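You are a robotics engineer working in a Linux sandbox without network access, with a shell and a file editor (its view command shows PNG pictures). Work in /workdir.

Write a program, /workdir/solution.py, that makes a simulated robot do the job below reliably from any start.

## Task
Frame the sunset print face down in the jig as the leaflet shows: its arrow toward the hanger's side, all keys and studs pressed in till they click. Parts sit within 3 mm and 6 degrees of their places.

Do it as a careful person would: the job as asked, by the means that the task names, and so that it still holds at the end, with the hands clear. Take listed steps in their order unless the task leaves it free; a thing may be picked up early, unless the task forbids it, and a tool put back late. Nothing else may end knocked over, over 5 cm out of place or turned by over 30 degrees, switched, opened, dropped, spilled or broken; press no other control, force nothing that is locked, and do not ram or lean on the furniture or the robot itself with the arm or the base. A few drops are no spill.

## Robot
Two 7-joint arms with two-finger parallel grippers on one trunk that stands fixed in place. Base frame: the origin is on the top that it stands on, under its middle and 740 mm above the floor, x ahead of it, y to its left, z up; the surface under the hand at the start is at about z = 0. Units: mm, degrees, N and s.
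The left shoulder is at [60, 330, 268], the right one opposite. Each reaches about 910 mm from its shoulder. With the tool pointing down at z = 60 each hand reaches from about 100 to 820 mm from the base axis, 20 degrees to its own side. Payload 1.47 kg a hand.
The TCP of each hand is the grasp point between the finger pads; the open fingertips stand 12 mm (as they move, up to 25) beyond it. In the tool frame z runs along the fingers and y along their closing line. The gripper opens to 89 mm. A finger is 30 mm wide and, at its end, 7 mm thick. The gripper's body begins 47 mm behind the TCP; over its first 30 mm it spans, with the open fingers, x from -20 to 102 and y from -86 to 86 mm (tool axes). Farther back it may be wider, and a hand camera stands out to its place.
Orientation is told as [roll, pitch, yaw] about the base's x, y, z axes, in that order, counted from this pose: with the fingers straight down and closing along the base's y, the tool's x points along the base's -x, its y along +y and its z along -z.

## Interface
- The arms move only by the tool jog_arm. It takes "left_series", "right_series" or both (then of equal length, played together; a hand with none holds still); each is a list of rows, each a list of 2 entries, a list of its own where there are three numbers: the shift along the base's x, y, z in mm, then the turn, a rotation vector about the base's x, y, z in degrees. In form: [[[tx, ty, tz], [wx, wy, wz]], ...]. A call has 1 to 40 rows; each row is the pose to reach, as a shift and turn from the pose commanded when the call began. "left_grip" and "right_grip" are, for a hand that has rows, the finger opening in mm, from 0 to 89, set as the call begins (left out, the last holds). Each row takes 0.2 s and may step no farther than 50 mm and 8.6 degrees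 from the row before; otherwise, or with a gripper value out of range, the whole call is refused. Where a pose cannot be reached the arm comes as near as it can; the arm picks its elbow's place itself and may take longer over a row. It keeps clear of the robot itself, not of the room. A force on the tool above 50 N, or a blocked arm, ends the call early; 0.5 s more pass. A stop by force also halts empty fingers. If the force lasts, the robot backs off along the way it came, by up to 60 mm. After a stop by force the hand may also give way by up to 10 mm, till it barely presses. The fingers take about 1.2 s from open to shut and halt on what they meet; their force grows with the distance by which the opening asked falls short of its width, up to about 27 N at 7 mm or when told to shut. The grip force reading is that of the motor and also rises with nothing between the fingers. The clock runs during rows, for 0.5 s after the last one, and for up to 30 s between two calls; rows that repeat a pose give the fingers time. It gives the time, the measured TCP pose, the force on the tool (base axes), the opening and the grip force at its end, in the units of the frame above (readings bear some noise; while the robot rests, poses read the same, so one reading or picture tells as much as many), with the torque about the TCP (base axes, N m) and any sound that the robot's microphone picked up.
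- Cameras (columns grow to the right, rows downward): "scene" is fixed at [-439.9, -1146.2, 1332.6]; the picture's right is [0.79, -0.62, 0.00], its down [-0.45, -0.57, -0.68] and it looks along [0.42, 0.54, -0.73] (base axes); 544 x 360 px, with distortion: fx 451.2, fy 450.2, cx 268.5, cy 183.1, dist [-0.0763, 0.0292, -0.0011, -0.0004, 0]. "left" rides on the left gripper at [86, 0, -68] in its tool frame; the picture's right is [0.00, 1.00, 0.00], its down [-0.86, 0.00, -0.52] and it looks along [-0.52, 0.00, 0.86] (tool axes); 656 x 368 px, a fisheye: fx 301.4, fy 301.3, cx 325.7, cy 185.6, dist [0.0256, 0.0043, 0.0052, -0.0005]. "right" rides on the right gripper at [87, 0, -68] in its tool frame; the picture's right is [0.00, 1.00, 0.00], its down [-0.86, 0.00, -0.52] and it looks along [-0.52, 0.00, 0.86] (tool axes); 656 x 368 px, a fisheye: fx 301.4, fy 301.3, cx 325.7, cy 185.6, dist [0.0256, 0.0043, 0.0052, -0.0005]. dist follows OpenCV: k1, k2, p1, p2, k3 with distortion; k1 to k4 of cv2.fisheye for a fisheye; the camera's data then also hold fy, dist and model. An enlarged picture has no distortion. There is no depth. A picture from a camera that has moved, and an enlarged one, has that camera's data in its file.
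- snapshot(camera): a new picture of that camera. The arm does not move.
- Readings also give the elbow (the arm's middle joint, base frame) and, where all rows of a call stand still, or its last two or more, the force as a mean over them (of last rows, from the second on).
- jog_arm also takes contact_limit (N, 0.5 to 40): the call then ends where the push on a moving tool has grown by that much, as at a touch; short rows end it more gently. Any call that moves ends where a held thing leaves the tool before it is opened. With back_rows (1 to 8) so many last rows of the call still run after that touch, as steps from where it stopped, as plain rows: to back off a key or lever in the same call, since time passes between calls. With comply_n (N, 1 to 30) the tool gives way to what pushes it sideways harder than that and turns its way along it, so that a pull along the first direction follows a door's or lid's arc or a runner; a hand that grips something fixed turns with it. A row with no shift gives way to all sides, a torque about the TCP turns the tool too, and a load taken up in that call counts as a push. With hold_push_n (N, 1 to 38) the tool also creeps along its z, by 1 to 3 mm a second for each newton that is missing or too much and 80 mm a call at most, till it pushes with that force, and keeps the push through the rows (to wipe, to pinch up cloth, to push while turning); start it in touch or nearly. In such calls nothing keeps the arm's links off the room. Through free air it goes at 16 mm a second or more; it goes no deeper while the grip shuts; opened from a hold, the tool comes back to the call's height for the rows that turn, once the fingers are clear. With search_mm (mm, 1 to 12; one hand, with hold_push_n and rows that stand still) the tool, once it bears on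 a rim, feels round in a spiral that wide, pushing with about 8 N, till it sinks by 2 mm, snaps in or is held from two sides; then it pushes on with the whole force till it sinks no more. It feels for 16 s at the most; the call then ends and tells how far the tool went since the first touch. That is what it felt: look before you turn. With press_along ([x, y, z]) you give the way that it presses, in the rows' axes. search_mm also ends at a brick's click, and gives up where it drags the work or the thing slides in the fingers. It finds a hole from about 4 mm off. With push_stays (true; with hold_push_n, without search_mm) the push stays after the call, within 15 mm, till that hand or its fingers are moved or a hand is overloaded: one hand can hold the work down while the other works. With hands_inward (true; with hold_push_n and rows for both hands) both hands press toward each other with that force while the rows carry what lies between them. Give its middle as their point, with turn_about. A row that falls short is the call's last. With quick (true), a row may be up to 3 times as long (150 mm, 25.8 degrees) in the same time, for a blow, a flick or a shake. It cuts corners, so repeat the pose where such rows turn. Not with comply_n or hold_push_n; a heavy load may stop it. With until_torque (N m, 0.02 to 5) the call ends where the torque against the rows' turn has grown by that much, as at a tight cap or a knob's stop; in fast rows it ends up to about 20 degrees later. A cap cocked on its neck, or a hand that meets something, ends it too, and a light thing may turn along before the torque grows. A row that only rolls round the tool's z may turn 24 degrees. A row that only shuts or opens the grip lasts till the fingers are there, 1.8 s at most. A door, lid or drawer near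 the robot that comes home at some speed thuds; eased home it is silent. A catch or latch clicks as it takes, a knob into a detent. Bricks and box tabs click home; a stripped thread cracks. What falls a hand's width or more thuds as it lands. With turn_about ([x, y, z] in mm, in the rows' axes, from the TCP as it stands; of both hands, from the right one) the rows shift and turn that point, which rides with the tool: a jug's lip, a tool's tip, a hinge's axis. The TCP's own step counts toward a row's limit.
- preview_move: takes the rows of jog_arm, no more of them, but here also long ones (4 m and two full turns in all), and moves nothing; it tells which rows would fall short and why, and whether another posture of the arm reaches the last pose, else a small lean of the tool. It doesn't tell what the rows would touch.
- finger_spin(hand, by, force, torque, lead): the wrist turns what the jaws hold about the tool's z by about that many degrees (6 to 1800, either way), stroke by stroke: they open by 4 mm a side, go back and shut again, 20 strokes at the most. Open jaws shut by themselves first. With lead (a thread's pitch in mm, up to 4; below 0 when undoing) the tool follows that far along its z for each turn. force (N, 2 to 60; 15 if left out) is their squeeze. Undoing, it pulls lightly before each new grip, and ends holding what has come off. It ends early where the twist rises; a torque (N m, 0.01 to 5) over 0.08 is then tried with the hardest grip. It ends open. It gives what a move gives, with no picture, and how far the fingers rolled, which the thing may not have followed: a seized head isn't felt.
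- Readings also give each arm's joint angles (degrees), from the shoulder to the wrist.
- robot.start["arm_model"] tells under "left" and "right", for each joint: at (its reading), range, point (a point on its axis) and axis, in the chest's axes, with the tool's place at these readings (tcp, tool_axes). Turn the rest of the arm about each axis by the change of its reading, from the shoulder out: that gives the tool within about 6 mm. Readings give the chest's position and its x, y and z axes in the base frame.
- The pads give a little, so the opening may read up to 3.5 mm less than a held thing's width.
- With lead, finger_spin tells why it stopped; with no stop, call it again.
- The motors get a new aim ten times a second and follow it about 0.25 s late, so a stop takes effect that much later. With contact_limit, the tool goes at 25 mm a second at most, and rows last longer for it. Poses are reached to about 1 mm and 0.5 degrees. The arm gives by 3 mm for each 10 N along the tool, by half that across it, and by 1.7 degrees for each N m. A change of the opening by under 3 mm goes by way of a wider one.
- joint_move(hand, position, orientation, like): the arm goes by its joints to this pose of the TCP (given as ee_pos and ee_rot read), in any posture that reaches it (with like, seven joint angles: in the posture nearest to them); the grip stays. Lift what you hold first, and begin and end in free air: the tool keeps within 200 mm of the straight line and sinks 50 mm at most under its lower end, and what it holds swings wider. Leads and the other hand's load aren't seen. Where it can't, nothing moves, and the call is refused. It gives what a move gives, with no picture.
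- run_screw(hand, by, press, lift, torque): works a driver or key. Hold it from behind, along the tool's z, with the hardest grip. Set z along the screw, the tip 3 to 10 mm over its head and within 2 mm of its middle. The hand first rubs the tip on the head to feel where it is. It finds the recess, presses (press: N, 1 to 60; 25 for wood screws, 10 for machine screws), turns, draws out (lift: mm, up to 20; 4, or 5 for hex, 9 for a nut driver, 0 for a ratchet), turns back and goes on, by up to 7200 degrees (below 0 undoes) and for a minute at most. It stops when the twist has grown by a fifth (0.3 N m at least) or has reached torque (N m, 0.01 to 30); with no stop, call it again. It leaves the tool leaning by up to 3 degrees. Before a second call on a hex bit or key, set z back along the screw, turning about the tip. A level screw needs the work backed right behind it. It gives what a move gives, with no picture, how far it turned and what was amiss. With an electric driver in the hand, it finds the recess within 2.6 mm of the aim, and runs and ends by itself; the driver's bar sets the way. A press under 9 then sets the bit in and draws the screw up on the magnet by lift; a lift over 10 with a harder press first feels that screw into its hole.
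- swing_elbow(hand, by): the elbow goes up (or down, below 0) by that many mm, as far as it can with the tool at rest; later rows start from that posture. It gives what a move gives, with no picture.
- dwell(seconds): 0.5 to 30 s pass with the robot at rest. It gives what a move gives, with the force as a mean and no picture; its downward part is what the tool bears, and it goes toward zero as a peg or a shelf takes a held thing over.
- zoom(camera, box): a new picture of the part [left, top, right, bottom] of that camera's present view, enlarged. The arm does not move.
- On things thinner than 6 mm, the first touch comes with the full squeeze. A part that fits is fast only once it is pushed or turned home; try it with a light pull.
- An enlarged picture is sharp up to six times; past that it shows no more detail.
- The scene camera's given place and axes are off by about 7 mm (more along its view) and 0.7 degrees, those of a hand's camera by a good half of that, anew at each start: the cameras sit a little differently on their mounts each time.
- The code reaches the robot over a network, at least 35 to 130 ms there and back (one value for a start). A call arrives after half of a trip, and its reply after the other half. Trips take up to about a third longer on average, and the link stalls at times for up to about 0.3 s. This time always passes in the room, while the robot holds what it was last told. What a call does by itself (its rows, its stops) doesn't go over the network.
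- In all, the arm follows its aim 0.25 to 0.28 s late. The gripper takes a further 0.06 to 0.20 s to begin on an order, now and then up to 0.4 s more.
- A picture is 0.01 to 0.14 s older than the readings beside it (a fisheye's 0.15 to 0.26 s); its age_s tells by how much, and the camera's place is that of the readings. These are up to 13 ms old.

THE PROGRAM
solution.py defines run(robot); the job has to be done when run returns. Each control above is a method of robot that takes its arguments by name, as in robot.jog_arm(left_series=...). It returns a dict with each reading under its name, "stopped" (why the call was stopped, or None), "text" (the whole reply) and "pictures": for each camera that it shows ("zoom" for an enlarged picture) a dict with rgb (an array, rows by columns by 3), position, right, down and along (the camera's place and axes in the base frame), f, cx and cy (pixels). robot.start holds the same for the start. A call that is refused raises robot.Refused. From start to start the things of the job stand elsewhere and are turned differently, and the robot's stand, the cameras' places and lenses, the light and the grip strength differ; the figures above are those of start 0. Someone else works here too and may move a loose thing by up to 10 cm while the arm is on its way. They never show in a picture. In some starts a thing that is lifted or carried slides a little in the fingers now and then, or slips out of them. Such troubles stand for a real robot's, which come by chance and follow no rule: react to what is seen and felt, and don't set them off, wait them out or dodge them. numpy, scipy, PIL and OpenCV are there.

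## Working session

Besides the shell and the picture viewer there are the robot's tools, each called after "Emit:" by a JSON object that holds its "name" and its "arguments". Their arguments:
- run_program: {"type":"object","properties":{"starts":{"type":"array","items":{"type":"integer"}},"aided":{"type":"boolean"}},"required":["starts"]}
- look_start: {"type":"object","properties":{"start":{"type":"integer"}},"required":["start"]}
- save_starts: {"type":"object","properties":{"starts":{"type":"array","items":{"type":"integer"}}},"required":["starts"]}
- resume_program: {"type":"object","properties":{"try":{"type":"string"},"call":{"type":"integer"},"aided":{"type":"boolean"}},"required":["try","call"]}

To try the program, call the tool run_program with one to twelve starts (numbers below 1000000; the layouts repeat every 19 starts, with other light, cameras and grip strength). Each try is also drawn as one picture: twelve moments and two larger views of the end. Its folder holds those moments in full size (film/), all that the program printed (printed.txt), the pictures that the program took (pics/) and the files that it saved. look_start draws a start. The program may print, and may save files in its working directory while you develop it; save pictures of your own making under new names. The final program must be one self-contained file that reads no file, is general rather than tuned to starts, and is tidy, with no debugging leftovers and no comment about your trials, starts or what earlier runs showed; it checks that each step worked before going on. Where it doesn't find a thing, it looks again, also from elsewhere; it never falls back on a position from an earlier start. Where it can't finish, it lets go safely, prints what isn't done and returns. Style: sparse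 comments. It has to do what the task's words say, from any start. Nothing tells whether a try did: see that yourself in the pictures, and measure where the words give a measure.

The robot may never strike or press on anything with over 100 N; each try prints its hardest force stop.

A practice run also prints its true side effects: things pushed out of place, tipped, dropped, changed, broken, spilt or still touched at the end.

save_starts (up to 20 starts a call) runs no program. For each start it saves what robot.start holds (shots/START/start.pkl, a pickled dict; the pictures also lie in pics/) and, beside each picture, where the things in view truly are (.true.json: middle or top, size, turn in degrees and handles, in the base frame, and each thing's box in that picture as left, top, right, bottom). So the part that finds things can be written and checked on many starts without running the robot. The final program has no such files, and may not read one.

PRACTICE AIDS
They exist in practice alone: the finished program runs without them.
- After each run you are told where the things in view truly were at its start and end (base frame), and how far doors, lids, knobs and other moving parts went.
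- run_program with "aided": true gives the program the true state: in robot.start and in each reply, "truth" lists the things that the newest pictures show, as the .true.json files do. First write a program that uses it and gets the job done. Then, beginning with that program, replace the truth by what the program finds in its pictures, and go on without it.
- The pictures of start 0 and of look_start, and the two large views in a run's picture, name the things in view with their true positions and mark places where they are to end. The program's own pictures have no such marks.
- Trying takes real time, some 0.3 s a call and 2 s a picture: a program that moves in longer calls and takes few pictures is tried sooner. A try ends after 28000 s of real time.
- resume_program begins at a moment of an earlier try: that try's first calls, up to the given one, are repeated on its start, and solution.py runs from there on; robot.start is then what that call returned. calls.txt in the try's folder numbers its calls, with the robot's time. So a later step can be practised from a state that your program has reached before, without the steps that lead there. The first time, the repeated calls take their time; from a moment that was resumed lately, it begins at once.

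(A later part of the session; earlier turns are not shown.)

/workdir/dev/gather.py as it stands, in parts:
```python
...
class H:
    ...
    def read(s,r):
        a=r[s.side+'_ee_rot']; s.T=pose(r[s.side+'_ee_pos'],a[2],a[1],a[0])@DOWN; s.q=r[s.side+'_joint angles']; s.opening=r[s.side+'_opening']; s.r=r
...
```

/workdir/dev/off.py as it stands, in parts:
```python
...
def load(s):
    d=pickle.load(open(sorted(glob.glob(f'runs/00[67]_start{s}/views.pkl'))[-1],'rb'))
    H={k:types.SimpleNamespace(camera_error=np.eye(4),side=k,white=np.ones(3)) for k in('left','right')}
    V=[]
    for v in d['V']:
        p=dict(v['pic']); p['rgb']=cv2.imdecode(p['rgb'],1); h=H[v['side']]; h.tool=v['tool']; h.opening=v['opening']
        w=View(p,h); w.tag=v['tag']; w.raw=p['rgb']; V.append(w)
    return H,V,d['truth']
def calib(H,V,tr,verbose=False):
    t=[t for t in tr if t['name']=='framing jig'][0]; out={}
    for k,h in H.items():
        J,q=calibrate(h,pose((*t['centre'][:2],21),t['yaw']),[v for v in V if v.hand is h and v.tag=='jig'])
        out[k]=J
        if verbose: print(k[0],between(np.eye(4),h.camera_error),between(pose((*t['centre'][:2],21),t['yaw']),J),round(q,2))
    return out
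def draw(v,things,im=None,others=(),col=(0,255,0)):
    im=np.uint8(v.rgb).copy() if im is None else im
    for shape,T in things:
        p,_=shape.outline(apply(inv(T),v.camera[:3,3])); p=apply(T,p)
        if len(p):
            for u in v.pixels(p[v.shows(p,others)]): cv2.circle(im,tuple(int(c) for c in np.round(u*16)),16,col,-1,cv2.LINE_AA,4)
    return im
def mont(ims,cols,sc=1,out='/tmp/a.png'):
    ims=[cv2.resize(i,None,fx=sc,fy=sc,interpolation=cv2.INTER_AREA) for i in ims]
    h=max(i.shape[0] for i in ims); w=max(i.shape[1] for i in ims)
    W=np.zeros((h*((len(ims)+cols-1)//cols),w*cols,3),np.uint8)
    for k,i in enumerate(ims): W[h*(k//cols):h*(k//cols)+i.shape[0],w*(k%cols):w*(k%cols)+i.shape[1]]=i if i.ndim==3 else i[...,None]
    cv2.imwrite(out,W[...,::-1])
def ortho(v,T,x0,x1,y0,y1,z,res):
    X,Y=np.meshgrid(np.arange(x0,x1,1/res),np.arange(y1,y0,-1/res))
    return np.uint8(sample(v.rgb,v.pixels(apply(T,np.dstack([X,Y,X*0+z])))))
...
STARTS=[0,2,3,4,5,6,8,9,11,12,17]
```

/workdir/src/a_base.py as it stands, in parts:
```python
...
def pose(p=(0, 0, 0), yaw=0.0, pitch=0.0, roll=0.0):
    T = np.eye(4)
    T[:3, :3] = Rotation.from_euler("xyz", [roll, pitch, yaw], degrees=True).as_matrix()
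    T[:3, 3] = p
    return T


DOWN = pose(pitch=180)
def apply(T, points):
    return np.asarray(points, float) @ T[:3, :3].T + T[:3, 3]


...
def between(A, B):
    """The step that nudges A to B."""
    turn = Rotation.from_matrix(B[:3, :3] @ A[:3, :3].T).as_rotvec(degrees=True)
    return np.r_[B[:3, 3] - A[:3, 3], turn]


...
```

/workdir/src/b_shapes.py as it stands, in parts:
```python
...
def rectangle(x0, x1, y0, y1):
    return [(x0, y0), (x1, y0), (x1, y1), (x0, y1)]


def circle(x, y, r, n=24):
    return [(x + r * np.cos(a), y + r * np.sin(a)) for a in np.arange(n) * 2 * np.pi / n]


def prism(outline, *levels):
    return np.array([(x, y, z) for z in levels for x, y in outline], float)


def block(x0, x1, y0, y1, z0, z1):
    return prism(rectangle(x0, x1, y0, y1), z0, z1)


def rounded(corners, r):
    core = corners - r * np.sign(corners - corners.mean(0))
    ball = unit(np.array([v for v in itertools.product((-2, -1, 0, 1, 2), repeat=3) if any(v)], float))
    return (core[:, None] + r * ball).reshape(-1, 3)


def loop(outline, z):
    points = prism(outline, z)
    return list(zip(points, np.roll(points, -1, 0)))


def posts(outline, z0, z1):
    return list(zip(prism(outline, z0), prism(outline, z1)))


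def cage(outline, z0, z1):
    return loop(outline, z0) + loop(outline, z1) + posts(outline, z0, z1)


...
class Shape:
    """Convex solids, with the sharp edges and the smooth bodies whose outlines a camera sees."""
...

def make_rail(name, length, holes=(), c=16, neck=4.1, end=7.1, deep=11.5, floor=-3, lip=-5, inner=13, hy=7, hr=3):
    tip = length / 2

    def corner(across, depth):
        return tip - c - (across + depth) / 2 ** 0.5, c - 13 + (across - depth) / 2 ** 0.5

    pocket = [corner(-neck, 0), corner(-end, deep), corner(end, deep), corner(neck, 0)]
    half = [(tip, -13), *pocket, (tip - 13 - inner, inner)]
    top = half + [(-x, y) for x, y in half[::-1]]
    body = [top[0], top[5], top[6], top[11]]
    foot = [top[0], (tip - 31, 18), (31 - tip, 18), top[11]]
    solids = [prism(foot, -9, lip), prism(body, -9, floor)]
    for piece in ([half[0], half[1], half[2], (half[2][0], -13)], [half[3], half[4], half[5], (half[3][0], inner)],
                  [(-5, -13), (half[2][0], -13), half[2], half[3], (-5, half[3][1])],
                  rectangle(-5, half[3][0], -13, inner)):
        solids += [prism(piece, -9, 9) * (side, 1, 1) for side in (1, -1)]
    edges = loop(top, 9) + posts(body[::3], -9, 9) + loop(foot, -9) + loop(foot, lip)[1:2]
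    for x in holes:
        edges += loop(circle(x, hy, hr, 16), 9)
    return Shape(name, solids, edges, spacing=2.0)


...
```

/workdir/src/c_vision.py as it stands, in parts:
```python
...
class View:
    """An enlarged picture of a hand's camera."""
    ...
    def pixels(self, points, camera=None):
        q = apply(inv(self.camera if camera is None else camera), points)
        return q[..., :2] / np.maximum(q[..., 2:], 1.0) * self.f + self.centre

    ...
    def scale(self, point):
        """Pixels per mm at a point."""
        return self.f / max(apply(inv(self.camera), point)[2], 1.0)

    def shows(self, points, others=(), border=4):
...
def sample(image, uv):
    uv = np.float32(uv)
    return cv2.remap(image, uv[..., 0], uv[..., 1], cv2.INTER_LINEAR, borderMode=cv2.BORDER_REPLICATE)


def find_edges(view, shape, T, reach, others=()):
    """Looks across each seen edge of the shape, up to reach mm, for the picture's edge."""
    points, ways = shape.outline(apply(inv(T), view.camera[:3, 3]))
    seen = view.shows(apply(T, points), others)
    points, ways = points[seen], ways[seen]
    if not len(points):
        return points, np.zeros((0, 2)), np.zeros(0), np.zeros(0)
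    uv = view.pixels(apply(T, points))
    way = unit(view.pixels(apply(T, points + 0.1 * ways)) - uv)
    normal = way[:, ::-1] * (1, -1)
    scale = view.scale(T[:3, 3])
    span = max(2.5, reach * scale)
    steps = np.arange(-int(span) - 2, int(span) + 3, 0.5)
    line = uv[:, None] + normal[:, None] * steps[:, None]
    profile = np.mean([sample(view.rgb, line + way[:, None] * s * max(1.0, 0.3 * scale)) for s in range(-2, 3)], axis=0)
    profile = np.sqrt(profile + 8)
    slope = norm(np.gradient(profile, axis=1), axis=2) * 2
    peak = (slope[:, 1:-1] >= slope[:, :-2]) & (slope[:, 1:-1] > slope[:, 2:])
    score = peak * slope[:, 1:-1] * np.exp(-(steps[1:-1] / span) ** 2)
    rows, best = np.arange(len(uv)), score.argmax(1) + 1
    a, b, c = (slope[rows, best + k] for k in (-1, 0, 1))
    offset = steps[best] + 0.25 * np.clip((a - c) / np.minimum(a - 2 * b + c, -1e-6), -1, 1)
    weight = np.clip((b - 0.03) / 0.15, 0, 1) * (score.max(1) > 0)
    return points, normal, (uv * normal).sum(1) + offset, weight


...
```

View /tmp/a.png

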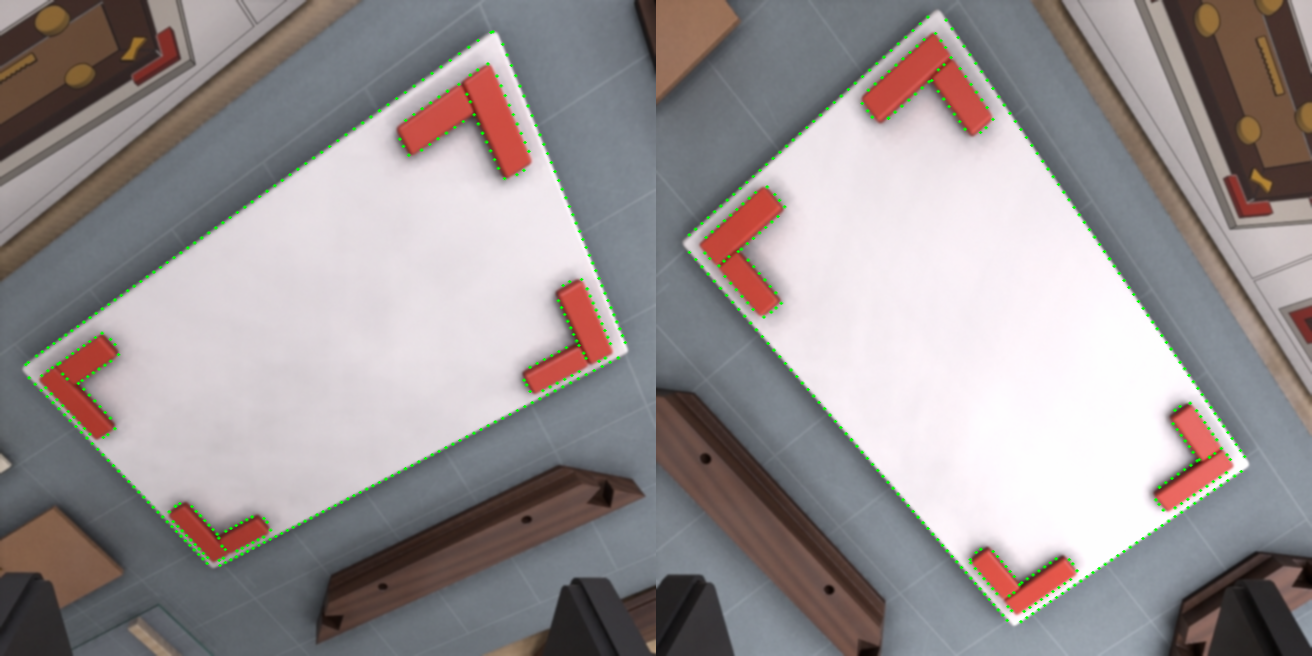

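```bash
cd /workdir; python3 - <<'EOF'
s=open('dev/off.py').read()
s=s.replace("[v for v in V if v.hand is h and v.tag=='jig'])","[v for v in V if v.hand is h and v.tag in('jig','survey') and v.shows(apply(pose((*t['centre'][:2],22),t['yaw']),prism(rectangle(-110,110,-60,60),7))).sum()>=2])")
open('dev/off.py','w').write(s)
EOF
cat > /tmp/t.py <<'EOF'
exec(open('/workdir/dev/off.py').read())
import time
for s in STARTS:
    H,V,tr=load(s); t=time.time(); J=calib(H,V,tr,True)
    if s in(0,3):
      for v in V:
        if v.tag in('jig','survey'):
            T,q=fit(JIG,J[v.hand.side],[v],(10,10,.01,.01,.01,5),1)
            if q: print('     ',v.hand.side,v.tag,between(J[v.hand.side],T),round(q,2))
EOF
python3 /tmp/t.py
```

```text
l [-2.57  1.93 -0.61  0.04  0.08 -0.58] [ 0.15 -0.15  0.63 -0.03 -0.01  0.11] 0.93
r [ 2.18  0.7  -7.88  0.11 -0.04 -0.  ] [ 0.46 -0.5   0.22 -0.03 -0.01 -0.01] 0.94
      right survey [-0.16  0.05 -0.   -0.   -0.   -0.02] 0.95
      right survey [-0.09  0.08 -0.    0.   -0.    0.03] 0.99
      right survey [ 0.09  0.   -0.   -0.    0.    0.01] 0.93
      right survey [ 0.36  0.02  0.   -0.   -0.   -0.15] 0.96
      right jig [-0.03 -0.05 -0.   -0.   -0.   -0.01] 0.92
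      right jig [-0.    0.09  0.   -0.    0.    0.01] 0.92
      right jig [ 0.02 -0.02  0.   -0.    0.   -0.01] 0.96
      left survey [-0.   -0.09 -0.    0.   -0.    0.05] 0.95
      left survey [ 0.27  0.02 -0.   -0.   -0.   -0.02] 0.94
      left jig [-0.06  0.04  0.   -0.   -0.    0.04] 0.93
      left jig [ 0.06  0.04 -0.   -0.   -0.   -0.01] 0.93
      left jig [-0.02 -0.02  0.   -0.    0.   -0.04] 0.92
l [ 0.57  0.18  4.86 -0.06  0.06 -0.02] [ 0.07 -0.11  0.31 -0.03 -0.02  0.11] 0.92
r [ 0.78  0.08  4.08 -0.07  0.14  0.14] [-0.27  0.25  0.78 -0.07 -0.04  0.02] 0.94
l [-0.26  0.92 -5.85  0.16  0.32 -0.11] [-0.17  0.08  1.47 -0.03 -0.01  0.07] 0.92
r [-0.59 -0.85 -3.96  0.02  0.29  0.09] [ 0.21  0.65  0.04 -0.01 -0.01 -0.01] 0.93
      right survey [-0.    0.03 -0.    0.   -0.    0.01] 0.96
      right survey [ 0.19  0.09 -0.    0.    0.    0.04] 0.91
      right jig [-0.    0.   -0.   -0.   -0.    0.02] 0.92
      right jig [ 0.    0.01  0.   -0.    0.   -0.  ] 0.91
      right jig [ 0.   -0.    0.   -0.   -0.   -0.01] 0.93
      left survey [ 0.01  0.06 -0.   -0.   -0.    0.04] 0.94
      left survey [ 0.01  0.07  0.   -0.   -0.    0.01] 0.96
      left survey [ 0.11  0.32 -0.   -0.   -0.   -0.06] 0.92
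      left survey [ 0.29  0.21  0.   -0.    0.    0.04] 0.95
      left jig [-0.07  0.04  0.   -0.   -0.    0.02] 0.9
      left jig [ 0.08  0.05 -0.   -0.    0.   -0.03] 0.93
      left jig [-0.03 -0.05  0.   -0.   -0.   -0.01] 0.94
l [ 1.18 -1.12 -6.01 -0.4  -0.22 -0.23] [ 0.45 -0.26  0.03 -0.02 -0.02  0.01] 0.91
r [ 1.36 -0.7   5.67 -0.11  0.03  0.17] [ 0.42 -0.83  0.74 -0.01 -0.01 -0.05] 0.93
l [ 1.95 -0.04 -2.4   0.12 -0.04  0.45] [ 0.06 -0.12  0.92 -0.01 -0.01 -0.35] 0.95
r [ 0.27 -0.93  1.55  0.39  0.36 -0.26] [-0.53 -0.52  0.5   0.01 -0.    0.  ] 0.94
l [  1.06   0.3  -12.26  -0.14   0.38  -0.09] [ 0.32  0.23  1.6  -0.   -0.02  0.07] 0.94
r [-0.5  -1.84 -1.03  0.04 -0.05  0.24] [-0.02 -0.31 -0.21 -0.01 -0.02 -0.02] 0.92
l [-1.33  2.34  6.    0.18  0.07 -0.24] [ 0.14  0.39  0.56 -0.01 -0.02 -0.02] 0.95
r [ 1.51  0.99 -3.15 -0.06  0.37 -0.6 ] [ 0.62  0.43  0.88 -0.01 -0.03  0.04] 0.92
l [-0.69  0.52 -7.77  0.15 -0.03 -0.32] [ 0.03 -0.6   1.04 -0.04 -0.01  0.03] 0.91
r [-1.95  1.11 -7.52  0.14 -0.17  0.11] [-0.67 -1.01  0.02 -0.05 -0.01 -0.01] 0.91
l [-3.35 -0.08  1.49  0.17  0.24 -0.13] [ 0.13 -0.34  1.49 -0.01 -0.01  0.01] 0.89
r [1.02 0.12 1.17 0.04 0.12 0.15] [-0.28 -0.65  0.19 -0.02 -0.02 -0.03] 0.91
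l [-3.46 -2.37 -8.53 -0.21  0.14  0.14] [ 0.51  0.35  1.22 -0.   -0.02  0.03] 0.92
r [ 0.87  0.18 -2.36  0.22 -0.19  0.02] [ 1.3  -0.    0.2  -0.06 -0.03 -0.03] 0.95
l [ 2.03  3.31 -2.05  0.01  0.   -0.37] [-0.05  0.19  0.86 -0.   -0.01  0.35] 0.92
r [1.15 2.94 0.71 0.07 0.33 0.16] [ 0.39  0.19  2.66 -0.02 -0.02  0.24] 0.92
```

```bash
cd /workdir; cat > /tmp/t.py <<'EOF'
exec(open('/workdir/dev/off.py').read())
ims=[]
for s in (3,6):
    H,V,tr=load(s); J=calib(H,V,tr)
    for side in H:
        v=[v for v in V if v.tag=='jig' and v.hand.side==side][0]
        for sg in (1,-1):
            X,Z=np.meshgrid(np.arange(-20,20,.1),np.arange(-15,20,.1))
            im=np.uint8(np.clip(np.sqrt(sample(v.rgb,v.pixels(apply(v.tool,np.dstack([X,X*0+sg*v.opening/2,Z])))))*18,0,255))
            im[::50]=(0,160,0); im[:,::50]=(0,160,0); ims.append(im)
mont(ims,4)
EOF
python3 /tmp/t.py
```

```text
(no output)
```

View /tmp/a.png

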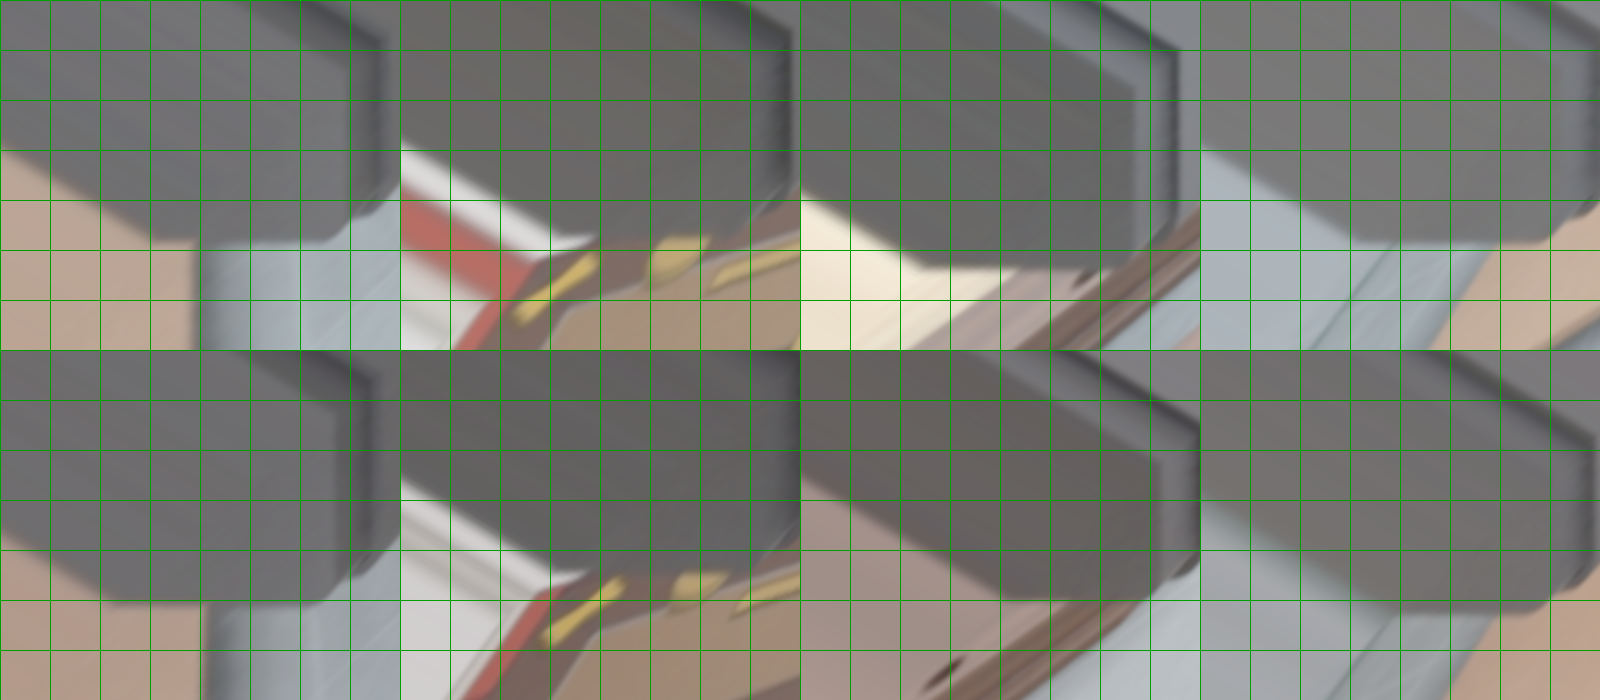

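```bash
cd /workdir; cat > dev/params.py <<'EOF'
exec(open('/workdir/dev/off.py').read())
import inspect
D=[]
for s in STARTS:
    H,V,tr=load(s); J=calib(H,V,tr); D.append((s,H,[v for v in V if v.tag!='survey'],tr,J))
def cases(name,shape,yawoff=0,yoff=0):
    out=[]
    for s,H,V,tr,J in D:
        vs=[v for v in V if v.tag==name]; sg=1 if vs[0].hand.side=='left' else -1
        t=min([t for t in tr if t['name']==name],key=lambda t:np.hypot(t['centre'][0]-350,t['centre'][1]-100*sg))
        if t['tilt']: continue
        T0=pose(t['centre'],t['yaw'])@pose((0,yoff,4 if 'stud' in name else 0),yawoff)
        T,q=fit(shape,T0,vs,(5,5,2,.2,.2,5)); print(s,name,between(T0,T),round(q,2)); out.append([T,vs])
    return out
def cost(shape,C):
    c=0
    for k in C:
        T,_=fit(shape,k[0],k[1],(5,5,2 if len(k[1])>1 else .1,.2,.2,5),0.7); r=[]
        for v in k[1]:
            p,n,d,w=find_edges(v,shape,T,0.7); r.append(np.minimum(np.abs((v.pixels(apply(T,p))*n).sum(1)-d)/v.scale(T[:3,3]),.6))
        c+=np.concatenate(r).mean()
    return c/len(C)
def tune(make,P,C,steps=(.4,.2,.1)):
    best=cost(make(**P),C); print('start',best)
    for st in steps:
        for k in P:
            for sg in (1,-1):
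                moved=False
                while True:
                    Q=dict(P); Q[k]=round(P[k]+sg*st,3); c=cost(make(**Q),C)
                    if c>=best: break
                    best=c;P=Q;moved=True
                if moved: break
        print(round(best,4),P)
    return P
EOF
cat > /tmp/t.py <<'EOF'
exec(open('/workdir/dev/params.py').read())
K=cases('butterfly key',KEY,45); S=cases('press stud',STUD); R=cases('short mitred rail',SHORT_RAIL,0,-2.5); L=cases('long mitred rail',LONG_RAIL,0,-2.5)
mont([draw(c[i][1][0],[(sh,c[i][0])]) for i in (0,2) for c,sh in ((K,KEY),(S,STUD),(R,SHORT_RAIL))],3,0.8)
EOF
python3 /tmp/t.py
```

```text
0 butterfly key [ 0.5  -0.34  0.12  0.01  0.01 -0.34] 0.89
2 butterfly key [-0.27  0.21 -0.58 -0.02  0.    0.29] 0.95
3 butterfly key [-0.11  0.27 -1.39 -0.01  0.    0.13] 0.89
4 butterfly key [-0.54 -1.92  1.27  0.02 -0.02 -0.94] 0.6
5 butterfly key [-0.35 -0.41  1.11  0.02 -0.04  0.93] 0.81
6 butterfly key [ 0.07 -0.28 -0.89  0.    0.04 -0.69] 0.94
8 butterfly key [ 0.75  0.73  1.11  0.01 -0.    1.1 ] 0.67
9 butterfly key [-0.58 -0.94 -0.43 -0.01  0.02 -0.8 ] 0.84
11 butterfly key [-0.04 -0.38  0.24  0.03  0.    1.  ] 0.78
12 butterfly key [ 0.98  0.01 -0.44 -0.   -0.02  1.38] 0.86
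17 butterfly key [ 0.37  0.9   1.92  0.04 -0.02  1.  ] 0.78
0 press stud [ 0.22 -0.89  1.68  0.01  0.    0.72] 0.78
2 press stud [-0.1   0.25  1.76  0.    0.01 -0.32] 0.77
3 press stud [0.23 0.21 1.26 0.   0.   0.18] 0.76
4 press stud [ 0.18 -1.08  2.94  0.   -0.    0.41] 0.72
5 press stud [-0.28  0.    3.25 -0.   -0.   -0.24] 0.81
6 press stud [-0.1  -0.18  0.78  0.    0.    0.18] 0.77
8 press stud [ 0.83  1.23  3.31 -0.   -0.   -0.32] 0.71
9 press stud [-0.7  -0.68  1.23  0.01  0.    0.09] 0.77
11 press stud [-0.15 -0.32  1.75 -0.    0.    0.56] 0.79
12 press stud [ 1.19  0.05  1.44  0.   -0.    0.08] 0.8
17 press stud [ 0.65  1.07  3.69 -0.   -0.    0.36] 0.77
0 short mitred rail [ 0.43  0.16  0.14 -0.03  0.    0.13] 0.56
2 short mitred rail [-0.74  0.54 -0.06 -0.05 -0.07  0.31] 0.7
3 short mitred rail [ 0.01  0.81 -0.57  0.07 -0.04  0.02] 0.66
4 short mitred rail [ 0.11 -0.73  0.65  0.01  0.01  0.01] 0.59
5 short mitred rail [-0.37 -0.03  1.44 -0.09 -0.13 -0.03] 0.6
6 short mitred rail [-0.18 -0.77 -0.87  0.08 -0.06 -0.04] 0.67
8 short mitred rail [ 0.63  1.14  0.63  0.11 -0.17 -0.02] 0.64
9 short mitred rail [-0.87 -0.41 -0.35  0.06 -0.05  0.02] 0.6
11 short mitred rail [-0.56 -0.59  0.68 -0.08  0.05  0.05] 0.6
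12 short mitred rail [ 1.21 -0.3  -0.4   0.06 -0.07  0.08] 0.77
17 short mitred rail [0.01 0.67 1.7  0.11 0.11 0.12] 0.75
0 long mitred rail [-0.34  0.13 -0.83  0.1   0.15  0.01] 0.89
2 long mitred rail [-0.45  0.08 -0.76  0.09  0.15  0.02] 0.95
3 long mitred rail [-0.41  0.28 -0.4   0.09  0.16 -0.01] 0.88
4 long mitred rail [-0.44 -0.29 -1.32  0.11  0.16  0.34] 0.91
5 long mitred rail [-0.24 -0.05 -0.4   0.09  0.14 -0.44] 0.92
6 long mitred rail [-0.31 -0.07  0.27  0.13  0.15 -0.33] 0.92
8 long mitred rail [-0.17  0.09 -1.16  0.1   0.16 -0.08] 0.89
9 long mitred rail [-0.12 -0.65 -0.91  0.1   0.15 -0.  ] 0.88
11 long mitred rail [ 0.11 -0.2   0.01  0.09  0.16 -0.08] 0.91
12 long mitred rail [ 0.24  0.42  0.23  0.05 -0.01  0.34] 0.83
17 long mitred rail [-0.52  0.02 -0.95  0.08  0.15  0.11] 0.88
```

View /tmp/a.png

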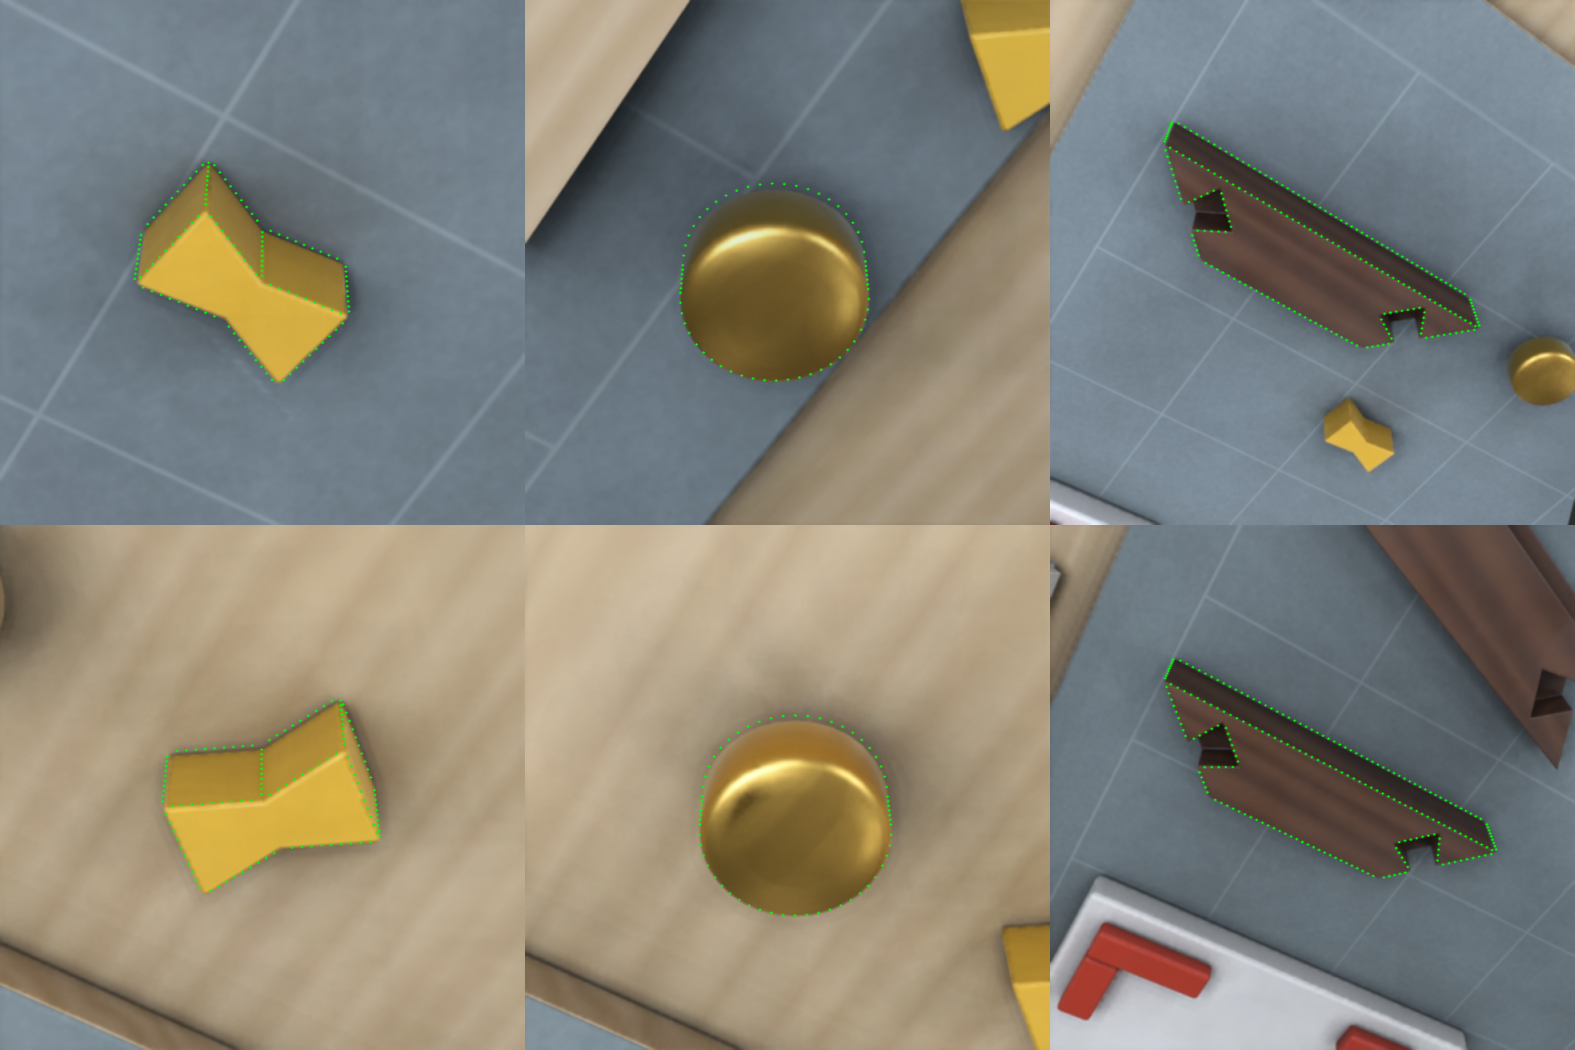

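```bash
cd /workdir; python3 - <<'EOF'
s=open('src/c_vision.py').read()
s=s.replace("""    profile = np.sqrt(profile + 8)
""","""    profile = np.sqrt(profile + 8)
    profile = 2.5 * profile - 1.5 * profile.mean(2, keepdims=True)
""")
open('src/c_vision.py','w').write(s)
s=open('dev/params.py').read()
s=s.replace("print(s,name,between(T0,T),round(q,2)); ","")
open('dev/params.py','w').write(s)
EOF
cat > /tmp/t.py <<'EOF'
exec(open('/workdir/dev/params.py').read())
K=cases('butterfly key',KEY,45); S=cases('press stud',STUD)
tune(make_key,dict(l=11,w=6.5,n=3.5,h=6.5),K)
tune(make_stud,dict(r=11,under=-6,e=3.5,p=2.0),S,(.8,.4,.2,.1))
C=[[J[k],[v for v in V if v.tag=='jig' and v.hand.side==k]] for s,H,V,tr,J in D[:5] for k in ('right',)]
tune(make_jig,dict(a=105.5,b=55.5,w=12,r=1.5,h=7,la=28.5,lb=28.5,pr=1.5),C,(.3,.1))
EOF
cat > /tmp/t2.py <<'EOF'
exec(open('/workdir/dev/params.py').read())
R=cases('short mitred rail',SHORT_RAIL,0,-2.5); L=cases('long mitred rail',LONG_RAIL,0,-2.5)
P=tune(lambda **k:make_rail('s',**k),dict(length=110,c=16,neck=4.1,end=7.1,deep=11.5,lip=-5,inner=13),R[:8])
P.pop('length')
tune(lambda hx,**k:make_rail('s',holes=(-hx,hx),**P,**k),dict(length=210,hx=45,hy=7,hr=3),L)
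EOF
export OMP_NUM_THREADS=1 OPENBLAS_NUM_THREADS=1; (python3 /tmp/t2.py > /tmp/o2 &) ; python3 /tmp/t.py; sleep 30; cat /tmp/o2
```

```text
start 0.1935401288429199
0.1629 {'l': 11, 'w': 6.1, 'n': 3.1, 'h': 6.5}
0.1532 {'l': 11, 'w': 6.1, 'n': 3.3, 'h': 6.3}
0.1471 {'l': 11, 'w': 6.3, 'n': 3.3, 'h': 6.2}
start 0.22044615730667003
0.1307 {'r': 11, 'under': -4.4, 'e': 3.5, 'p': 2.0}
0.1288 {'r': 11, 'under': -4.4, 'e': 3.1, 'p': 2.0}
0.1215 {'r': 11, 'under': -4.2, 'e': 3.1, 'p': 2.2}
0.1184 {'r': 11, 'under': -4.1, 'e': 3.0, 'p': 2.3}
start 0.18713404273334794
0.122 {'a': 105.5, 'b': 55.5, 'w': 11.7, 'r': 1.5, 'h': 7, 'la': 27.9, 'lb': 27.9, 'pr': 1.8}
0.1112 {'a': 105.6, 'b': 55.5, 'w': 11.7, 'r': 1.7, 'h': 6.8, 'la': 28.0, 'lb': 27.9, 'pr': 1.7}
start 0.23624254718588122
0.1889 {'length': 109.6, 'c': 16, 'neck': 3.7, 'end': 7.1, 'deep': 11.1, 'lip': -3.8, 'inner': 13}
0.1567 {'length': 109.4, 'c': 15.8, 'neck': 3.7, 'end': 7.1, 'deep': 11.1, 'lip': -3.4, 'inner': 12.8}
0.1515 {'length': 109.3, 'c': 15.7, 'neck': 3.7, 'end': 7.0, 'deep': 11.1, 'lip': -3.2, 'inner': 12.7}
start 0.2127326707245891
0.2015 {'length': 210.4, 'hx': 45.4, 'hy': 7, 'hr': 2.6}
0.1967 {'length': 210.4, 'hx': 45.4, 'hy': 6.8, 'hr': 2.8}
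0.1963 {'length': 210.4, 'hx': 45.3, 'hy': 6.8, 'hr': 2.8}
```

```bash
cd /workdir; cat > /tmp/t.py <<'EOF'
exec(open('/workdir/dev/off.py').read())
import json
def lv(f,tool,op):
    p={k:np.array(v) for k,v in json.load(open(f+'.json')).items()}; p['rgb']=cv2.imread(f+'.png')[...,::-1]
    return View(p,types.SimpleNamespace(camera_error=np.eye(4),tool=tool,opening=op))
ims=[]
v=lv('runs/005_start1/pics/006_zoom',pose((366.6,137.6,216.5),-61.4,-42.2,-11.1)@DOWN,88.9)
for sg in (1,-1):
    X,Z=np.meshgrid(np.arange(-25,25,.1),np.arange(-45,20,.1))
    im=np.uint8(np.clip(np.sqrt(sample(v.rgb,v.pixels(apply(v.tool,np.dstack([X,X*0+sg*v.opening/2,Z])))))*16,0,255))
    im[::50]=(0,160,0); im[:,::50]=(0,160,0); ims.append(im)
H,V,tr=load(8); J=calib(H,V,tr); o=[]
for n in ('window mount','sunset print','frame backing','narrow pane'):
    t=[t for t in tr if t['name']==n][0]; v=[v for v in V if v.tag==n][0]
    im=ortho(v,pose((*t['centre'][:2],0),-90),-80,80,-30,30,{'frame backing':21.5}.get(n,20),5); im[::50,::3]=(0,255,0); im[::3,::50]=(0,255,0); o.append(im)
ims+= [np.vstack(o[:2])[:,:],np.vstack(o[2:])]
mont([ims[0],ims[2],ims[1],ims[3]],2,0.9)
EOF
python3 /tmp/t.py
```

```text
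(no output)
```

View /tmp/a.png

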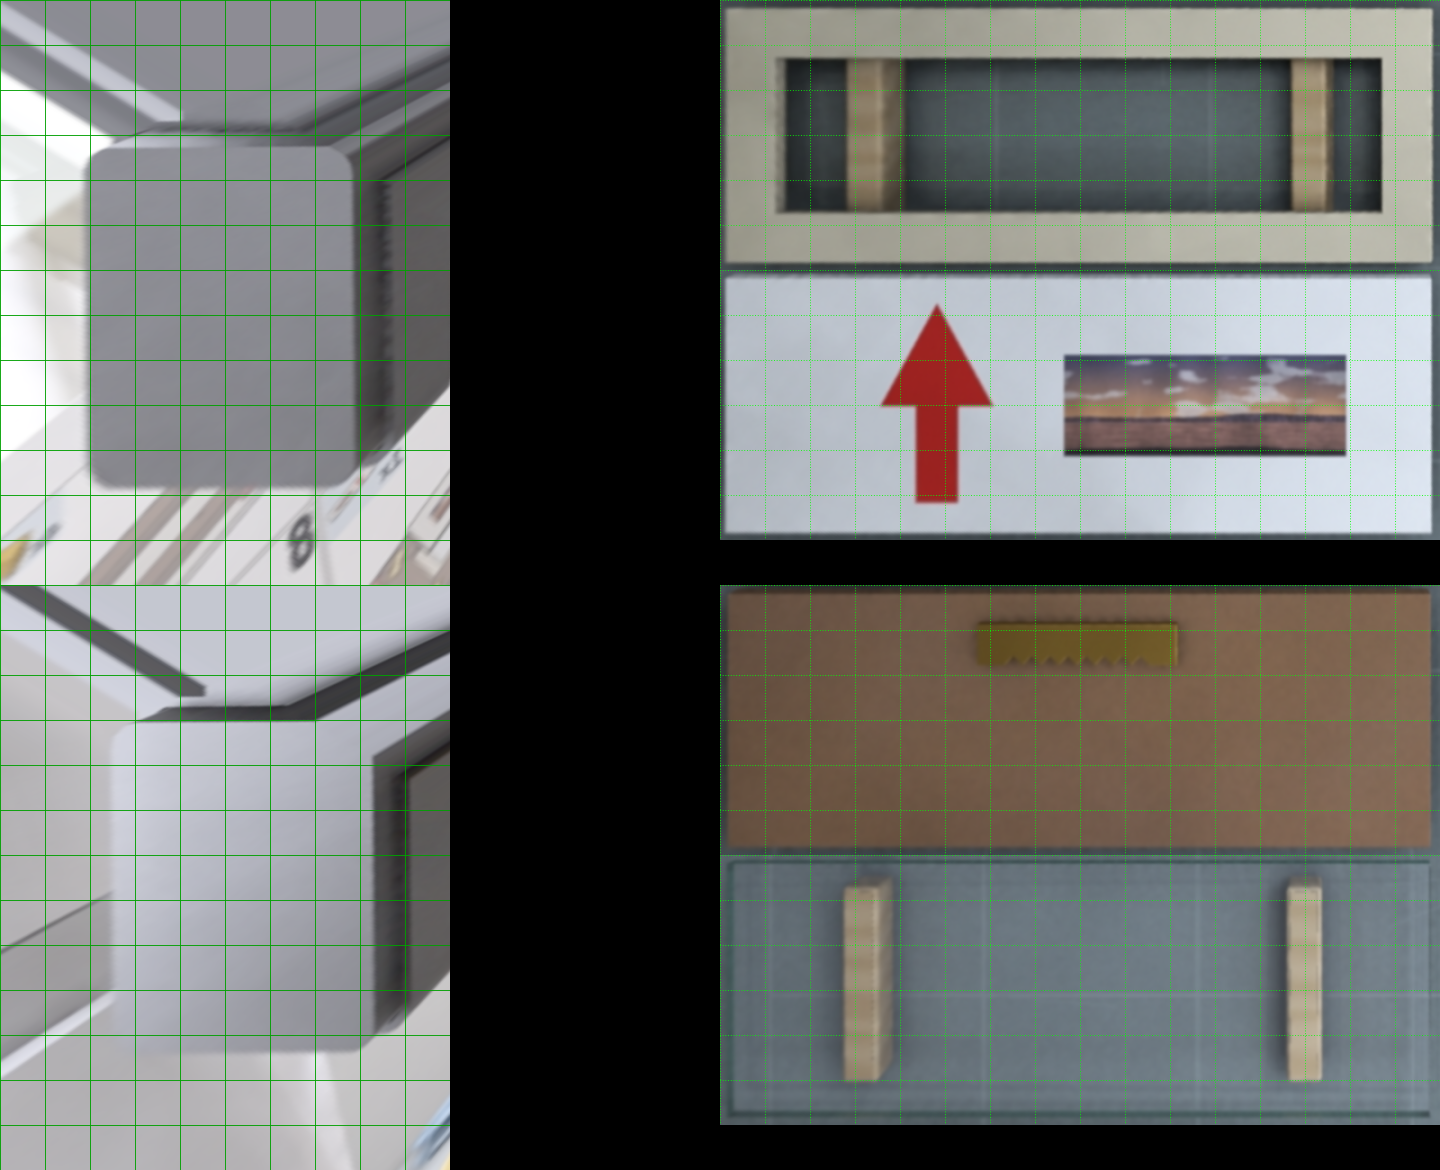

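```bash
cd /workdir; python3 - <<'EOF'
s=open('src/b_shapes.py').read()
i=s.index('def make_rail')
s=s[:i]+'''def make_rail(name, length, holes=()):
    """x runs along the rail, y toward its lip."""
    tip = length / 2

    def corner(across, depth):
        return tip - 15.8 - (across + depth) / 2 ** 0.5, 2.8 + (across - depth) / 2 ** 0.5

    half = [(tip, -13), corner(-3.7, 0), corner(-7, 11.2), corner(7, 11.2), corner(3.7, 0), (tip - 25.9, 12.9)]
    top = half + [(-x, y) for x, y in half[::-1]]
    foot = [top[0], (tip - 31, 18), (31 - tip, 18), top[11]]
    solids = [prism(foot, -9, LIP - 9), prism([top[0], top[5], top[6], top[11]], -9, -3)]
    for piece in (half[:3] + [(half[2][0] - 1, -13)], half[3:] + [(half[3][0] - 1, 12.9)],
                  [(-5, -13), (half[2][0], -13), half[2], half[3], (-5, half[3][1])],
                  rectangle(-5, half[3][0], -13, 12.9)):
        solids += [prism(piece, -9, 9) * (side, 1, 1) for side in (1, -1)]
    edges = loop(top, 9) + posts([top[0], top[11]], -9, 9) + loop(foot, -9) + loop(foot, LIP - 9)[1:2]
    for x in holes:
        edges += loop(circle(x, 7, 2.9, 16), 9)
    return Shape(name, solids, edges, spacing=2.0)


def make_key():
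    wing = [(0, -3.3), (11, -6.3), (11, 6.3), (0, 3.3)]
    solids = [prism(wing, -6.5, 6.5) * (side, 1, 1) for side in (1, -1)] + [block(-11, 11, -3.3, 3.3, -6.5, 6.5)]
    return Shape("key", solids, cage(wing + [(-11, 6.3), (-11, -6.3)], -6.5, 6.5), spacing=1.2)


def make_stud():
    """The origin is in the middle of the head's straight side; the pin points down."""
    def turned(profile, n):
        return np.vstack([prism(circle(0, 0, r, n), z) for r, z in profile])

    dome = [(11 * np.cos(a) ** 0.87, 3.5 + 3 * np.sin(a) ** 0.87) for a in np.radians([0, 12, 25, 40, 55, 70, 85])]
    head, pin = [(11, -3.5)] + dome, [(2.5, -3.5), (2.5, -PIN_END)]
    return Shape("stud", [turned(head, 16), turned(pin, 8)], smooth=[turned(head, 48), turned(pin, 16)], spacing=1.2)


def make_sheet(name, thickness, marks=()):
    """The origin is in the middle of the top face; the arrow and the hanger lie toward y."""
    outline = rectangle(-78, 78, -28, 28)
    return Shape(name, [prism(outline, -thickness, 0)], loop(outline, 0) + loop(outline, -thickness) + list(marks))


def make_jig():
    """The origin is in the middle of the plate's top."""
    stops = [stop * (x, y, 1) for x in (1, -1) for y in (1, -1)
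             for stop in (block(105.5, 117.3, 27.5, 67.3, 0, 6.9), block(77.5, 105.4, 55.5, 67.3, 0, 6.9))]
    bodies = [rounded(b, 1.7) for b in [block(-125, 125, -75, 75, -12, 0)] + stops]
    return Shape("jig", bodies, smooth=bodies, spacing=4.0)


MAT_TOP, LIP, RAIL_TOP, PIN_END = 9.0, 5.0, 18.0, 14.0
ARROW = [(-32, 22), (-44.5, 0), (-36.7, 0), (-36.7, -21.5), (-27.3, -21.5), (-27.3, 0), (-19.5, 0)]

JIG, KEY, STUD = make_jig(), make_key(), make_stud()
LONG_RAIL, SHORT_RAIL = make_rail("long rail", 209.6, (-45, 45)), make_rail("short rail", 109.6)
PANE = make_sheet("pane", 2)
MOUNT = make_sheet("mount", 3, loop(rectangle(-67, 67, -17, 17), 0))
PRINT = make_sheet("print", 3, loop(ARROW, 0) + loop(rectangle(-3.5, 58.8, -11.2, 11.2), 0))
BACKING = make_sheet("backing", 4, loop(rectangle(-22, 22, 12, 21), 2)[1:])
RAILS, SHEETS = (LONG_RAIL, SHORT_RAIL), (PANE, MOUNT, PRINT, BACKING)

FINGER = Shape("finger", [block(-15, 15, 0, 7, -38, 0), block(-9, 9, 3, 13, -50, -12),
                          np.vstack([block(-14, 14, 3, 20, -50, -40), block(-14, 14, 3, 42, -85, -60)])])


def finger_reach(opening):
    """How far the fingertips stand beyond the TCP."""
    return np.interp(opening, (0, 14, 26, 40, 56, 70, 80, 89), (24.2, 25.2, 25.2, 24.0, 21.7, 18.5, 15.4, 12.0))


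def fingers(tool, opening):
    return [(FINGER, tool @ pose(yaw=turn) @ pose((0, opening / 2, finger_reach(opening)))) for turn in (0, 180)]


'''
open('src/b_shapes.py','w').write(s)
EOF
cat > /tmp/t.py <<'EOF'
exec(open('/workdir/dev/off.py').read())
import collections
C=collections.defaultdict(list)
for s in STARTS:
    H,V,tr=load(s); J=calib(H,V,tr)
    g=[t for t in tr if t['name']=='narrow pane'][0]['centre']; M=pose((g[0]+44,g[1]-250,0))
    sv=[v for v in V if v.tag=='survey']
    if s==8:
        o=[ortho(v,M@pose(yaw=-90),-380,380,-200,240,9,1.2) for v in (sv[0],sv[2],sv[4],sv[5])]
        for im in o: im[48::60,::4]=(0,255,0); im[::4,36::60]=(0,255,0)
        mont([o[0],o[2]],1)
    ref={}
    def col(v,P):
        P=P[v.shows(P)]
        return sample(v.rgb,v.pixels(P)[None])[0] if len(P) else np.zeros((0,3))
    rnd=np.random.default_rng(0).uniform(-1,1,(200,3))*(1,1,0)
    for k in H: ref[k]=np.median(np.vstack([np.log(col(v,apply(M,rnd*(170,340,0)+(0,0,9)))+4) for v in sv if v.hand.side==k])@np.array([[1,-1,0],[0,1,-1]]).T,0)
    print(s,ref)
    for v in V:
        def add(n,P):
            c=np.log(col(v,P)+4)
            if len(c): C[n].append(np.c_[c@np.array([[1,-1,0],[0,1,-1]]).T-ref[v.hand.side],c[:,1]])
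        if v.tag=='survey': add('table',rnd*(60,25,0)+(330,-490,0)); add('table',rnd*(60,25,0)+(330,620,0))
        for t in tr:
            T=pose((*t['centre'][:2],t['foot_top_z'][1]),t['yaw']); n=t['name']
            if t['tilt']: continue
            ext={'butterfly key':(3,3,0),'press stud':(6,6,0),'window mount':(70,3,0),'sunset print':(10,20,0),'frame backing':(60,10,0)}.get(n,(20,8,0))
            off={'window mount':(0,22,0),'sunset print':(-62,0,0),'frame backing':(0,-10,0)}.get(n,(0,0,0))
            add(n,apply(T,rnd*ext+off))
            if n=='framing jig': add('red',apply(T,rnd*(3,12,0)+(111,46,0)))
            if n=='frame backing': add('hanger',apply(T,rnd*(15,2,0)+(0,17,0)))
            if n=='sunset print': add('arrow',apply(T,rnd*(2,10,0)+(-32,0,0)))
for n,c in C.items(): print(n.ljust(18),*np.percentile(np.vstack(c),[2,10,50,90,98],axis=0).T)
EOF
python3 /tmp/t.py
```

```text
0 {'left': array([-0.08, -0.04]), 'right': array([-0.1 , -0.07])}
2 {'left': array([-0.04, -0.03]), 'right': array([-0.08, -0.03])}
3 {'left': array([-0.09, -0.05]), 'right': array([-0.1 , -0.05])}
4 {'left': array([-0.06, -0.02]), 'right': array([-0.05, -0.02])}
5 {'left': array([-0.13, -0.07]), 'right': array([-0.05, -0.07])}
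6 {'left': array([-0.07, -0.06]), 'right': array([-0.05, -0.03])}
8 {'left': array([-0.11, -0.06]), 'right': array([-0.05, -0.05])}
9 {'left': array([-0.01,  0.  ]), 'right': array([-0.08, -0.04])}
11 {'left': array([-0.03, -0.  ]), 'right': array([-0.09, -0.04])}
12 {'left': array([-0.06, -0.05]), 'right': array([-0.07,  0.01])}
17 {'left': array([-0.06, -0.05]), 'right': array([-0.07, -0.06])}
framing jig        [0.07 0.07 0.08 0.08 0.09] [0.02 0.02 0.03 0.03 0.04] [5.1  5.19 5.34 5.45 5.52]
red                [0.63 0.69 0.95 1.08 1.1 ] [0.05 0.06 0.17 0.27 0.29] [4.   4.1  4.37 4.71 4.82]
long mitred rail   [0.24 0.27 0.3  0.35 0.36] [0.09 0.11 0.14 0.19 0.21] [3.99 4.1  4.27 4.44 4.55]
narrow pane        [-0.01 -0.    0.    0.01  0.01] [-0.02 -0.02 -0.01 -0.01 -0.  ] [4.45 4.52 4.68 4.8  4.84]
window mount       [0.1  0.1  0.11 0.12 0.12] [0.12 0.12 0.13 0.14 0.14] [4.79 4.9  5.05 5.2  5.28]
sunset print       [0.06 0.06 0.07 0.08 0.08] [0.   0.   0.01 0.02 0.02] [4.87 4.99 5.16 5.29 5.34]
arrow              [1.31 1.37 1.48 1.57 1.61] [0.06 0.07 0.1  0.14 0.15] [3.25 3.39 3.59 3.79 3.91]
frame backing      [0.32 0.32 0.33 0.34 0.35] [0.22 0.24 0.26 0.28 0.29] [4.2  4.29 4.47 4.61 4.67]
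hanger             [0.3  0.31 0.32 0.34 0.35] [0.7  0.76 0.81 0.86 0.91] [3.92 4.09 4.31 4.5  4.72]
table              [0.05 0.06 0.19 0.23 0.24] [0.02 0.03 0.21 0.28 0.29] [4.23 4.52 5.23 5.34 5.45]
short mitred rail  [0.23 0.26 0.33 0.37 0.39] [0.06 0.08 0.15 0.21 0.24] [4.08 4.2  4.39 4.61 4.74]
butterfly key      [0.17 0.25 0.29 0.3  0.31] [0.57 0.7  0.88 1.   1.04] [4.69 4.99 5.16 5.32 5.42]
press stud         [0.14 0.25 0.3  0.32 0.33] [0.47 0.64 0.74 0.78 0.8 ] [4.37 4.52 4.87 5.27 5.46]
```

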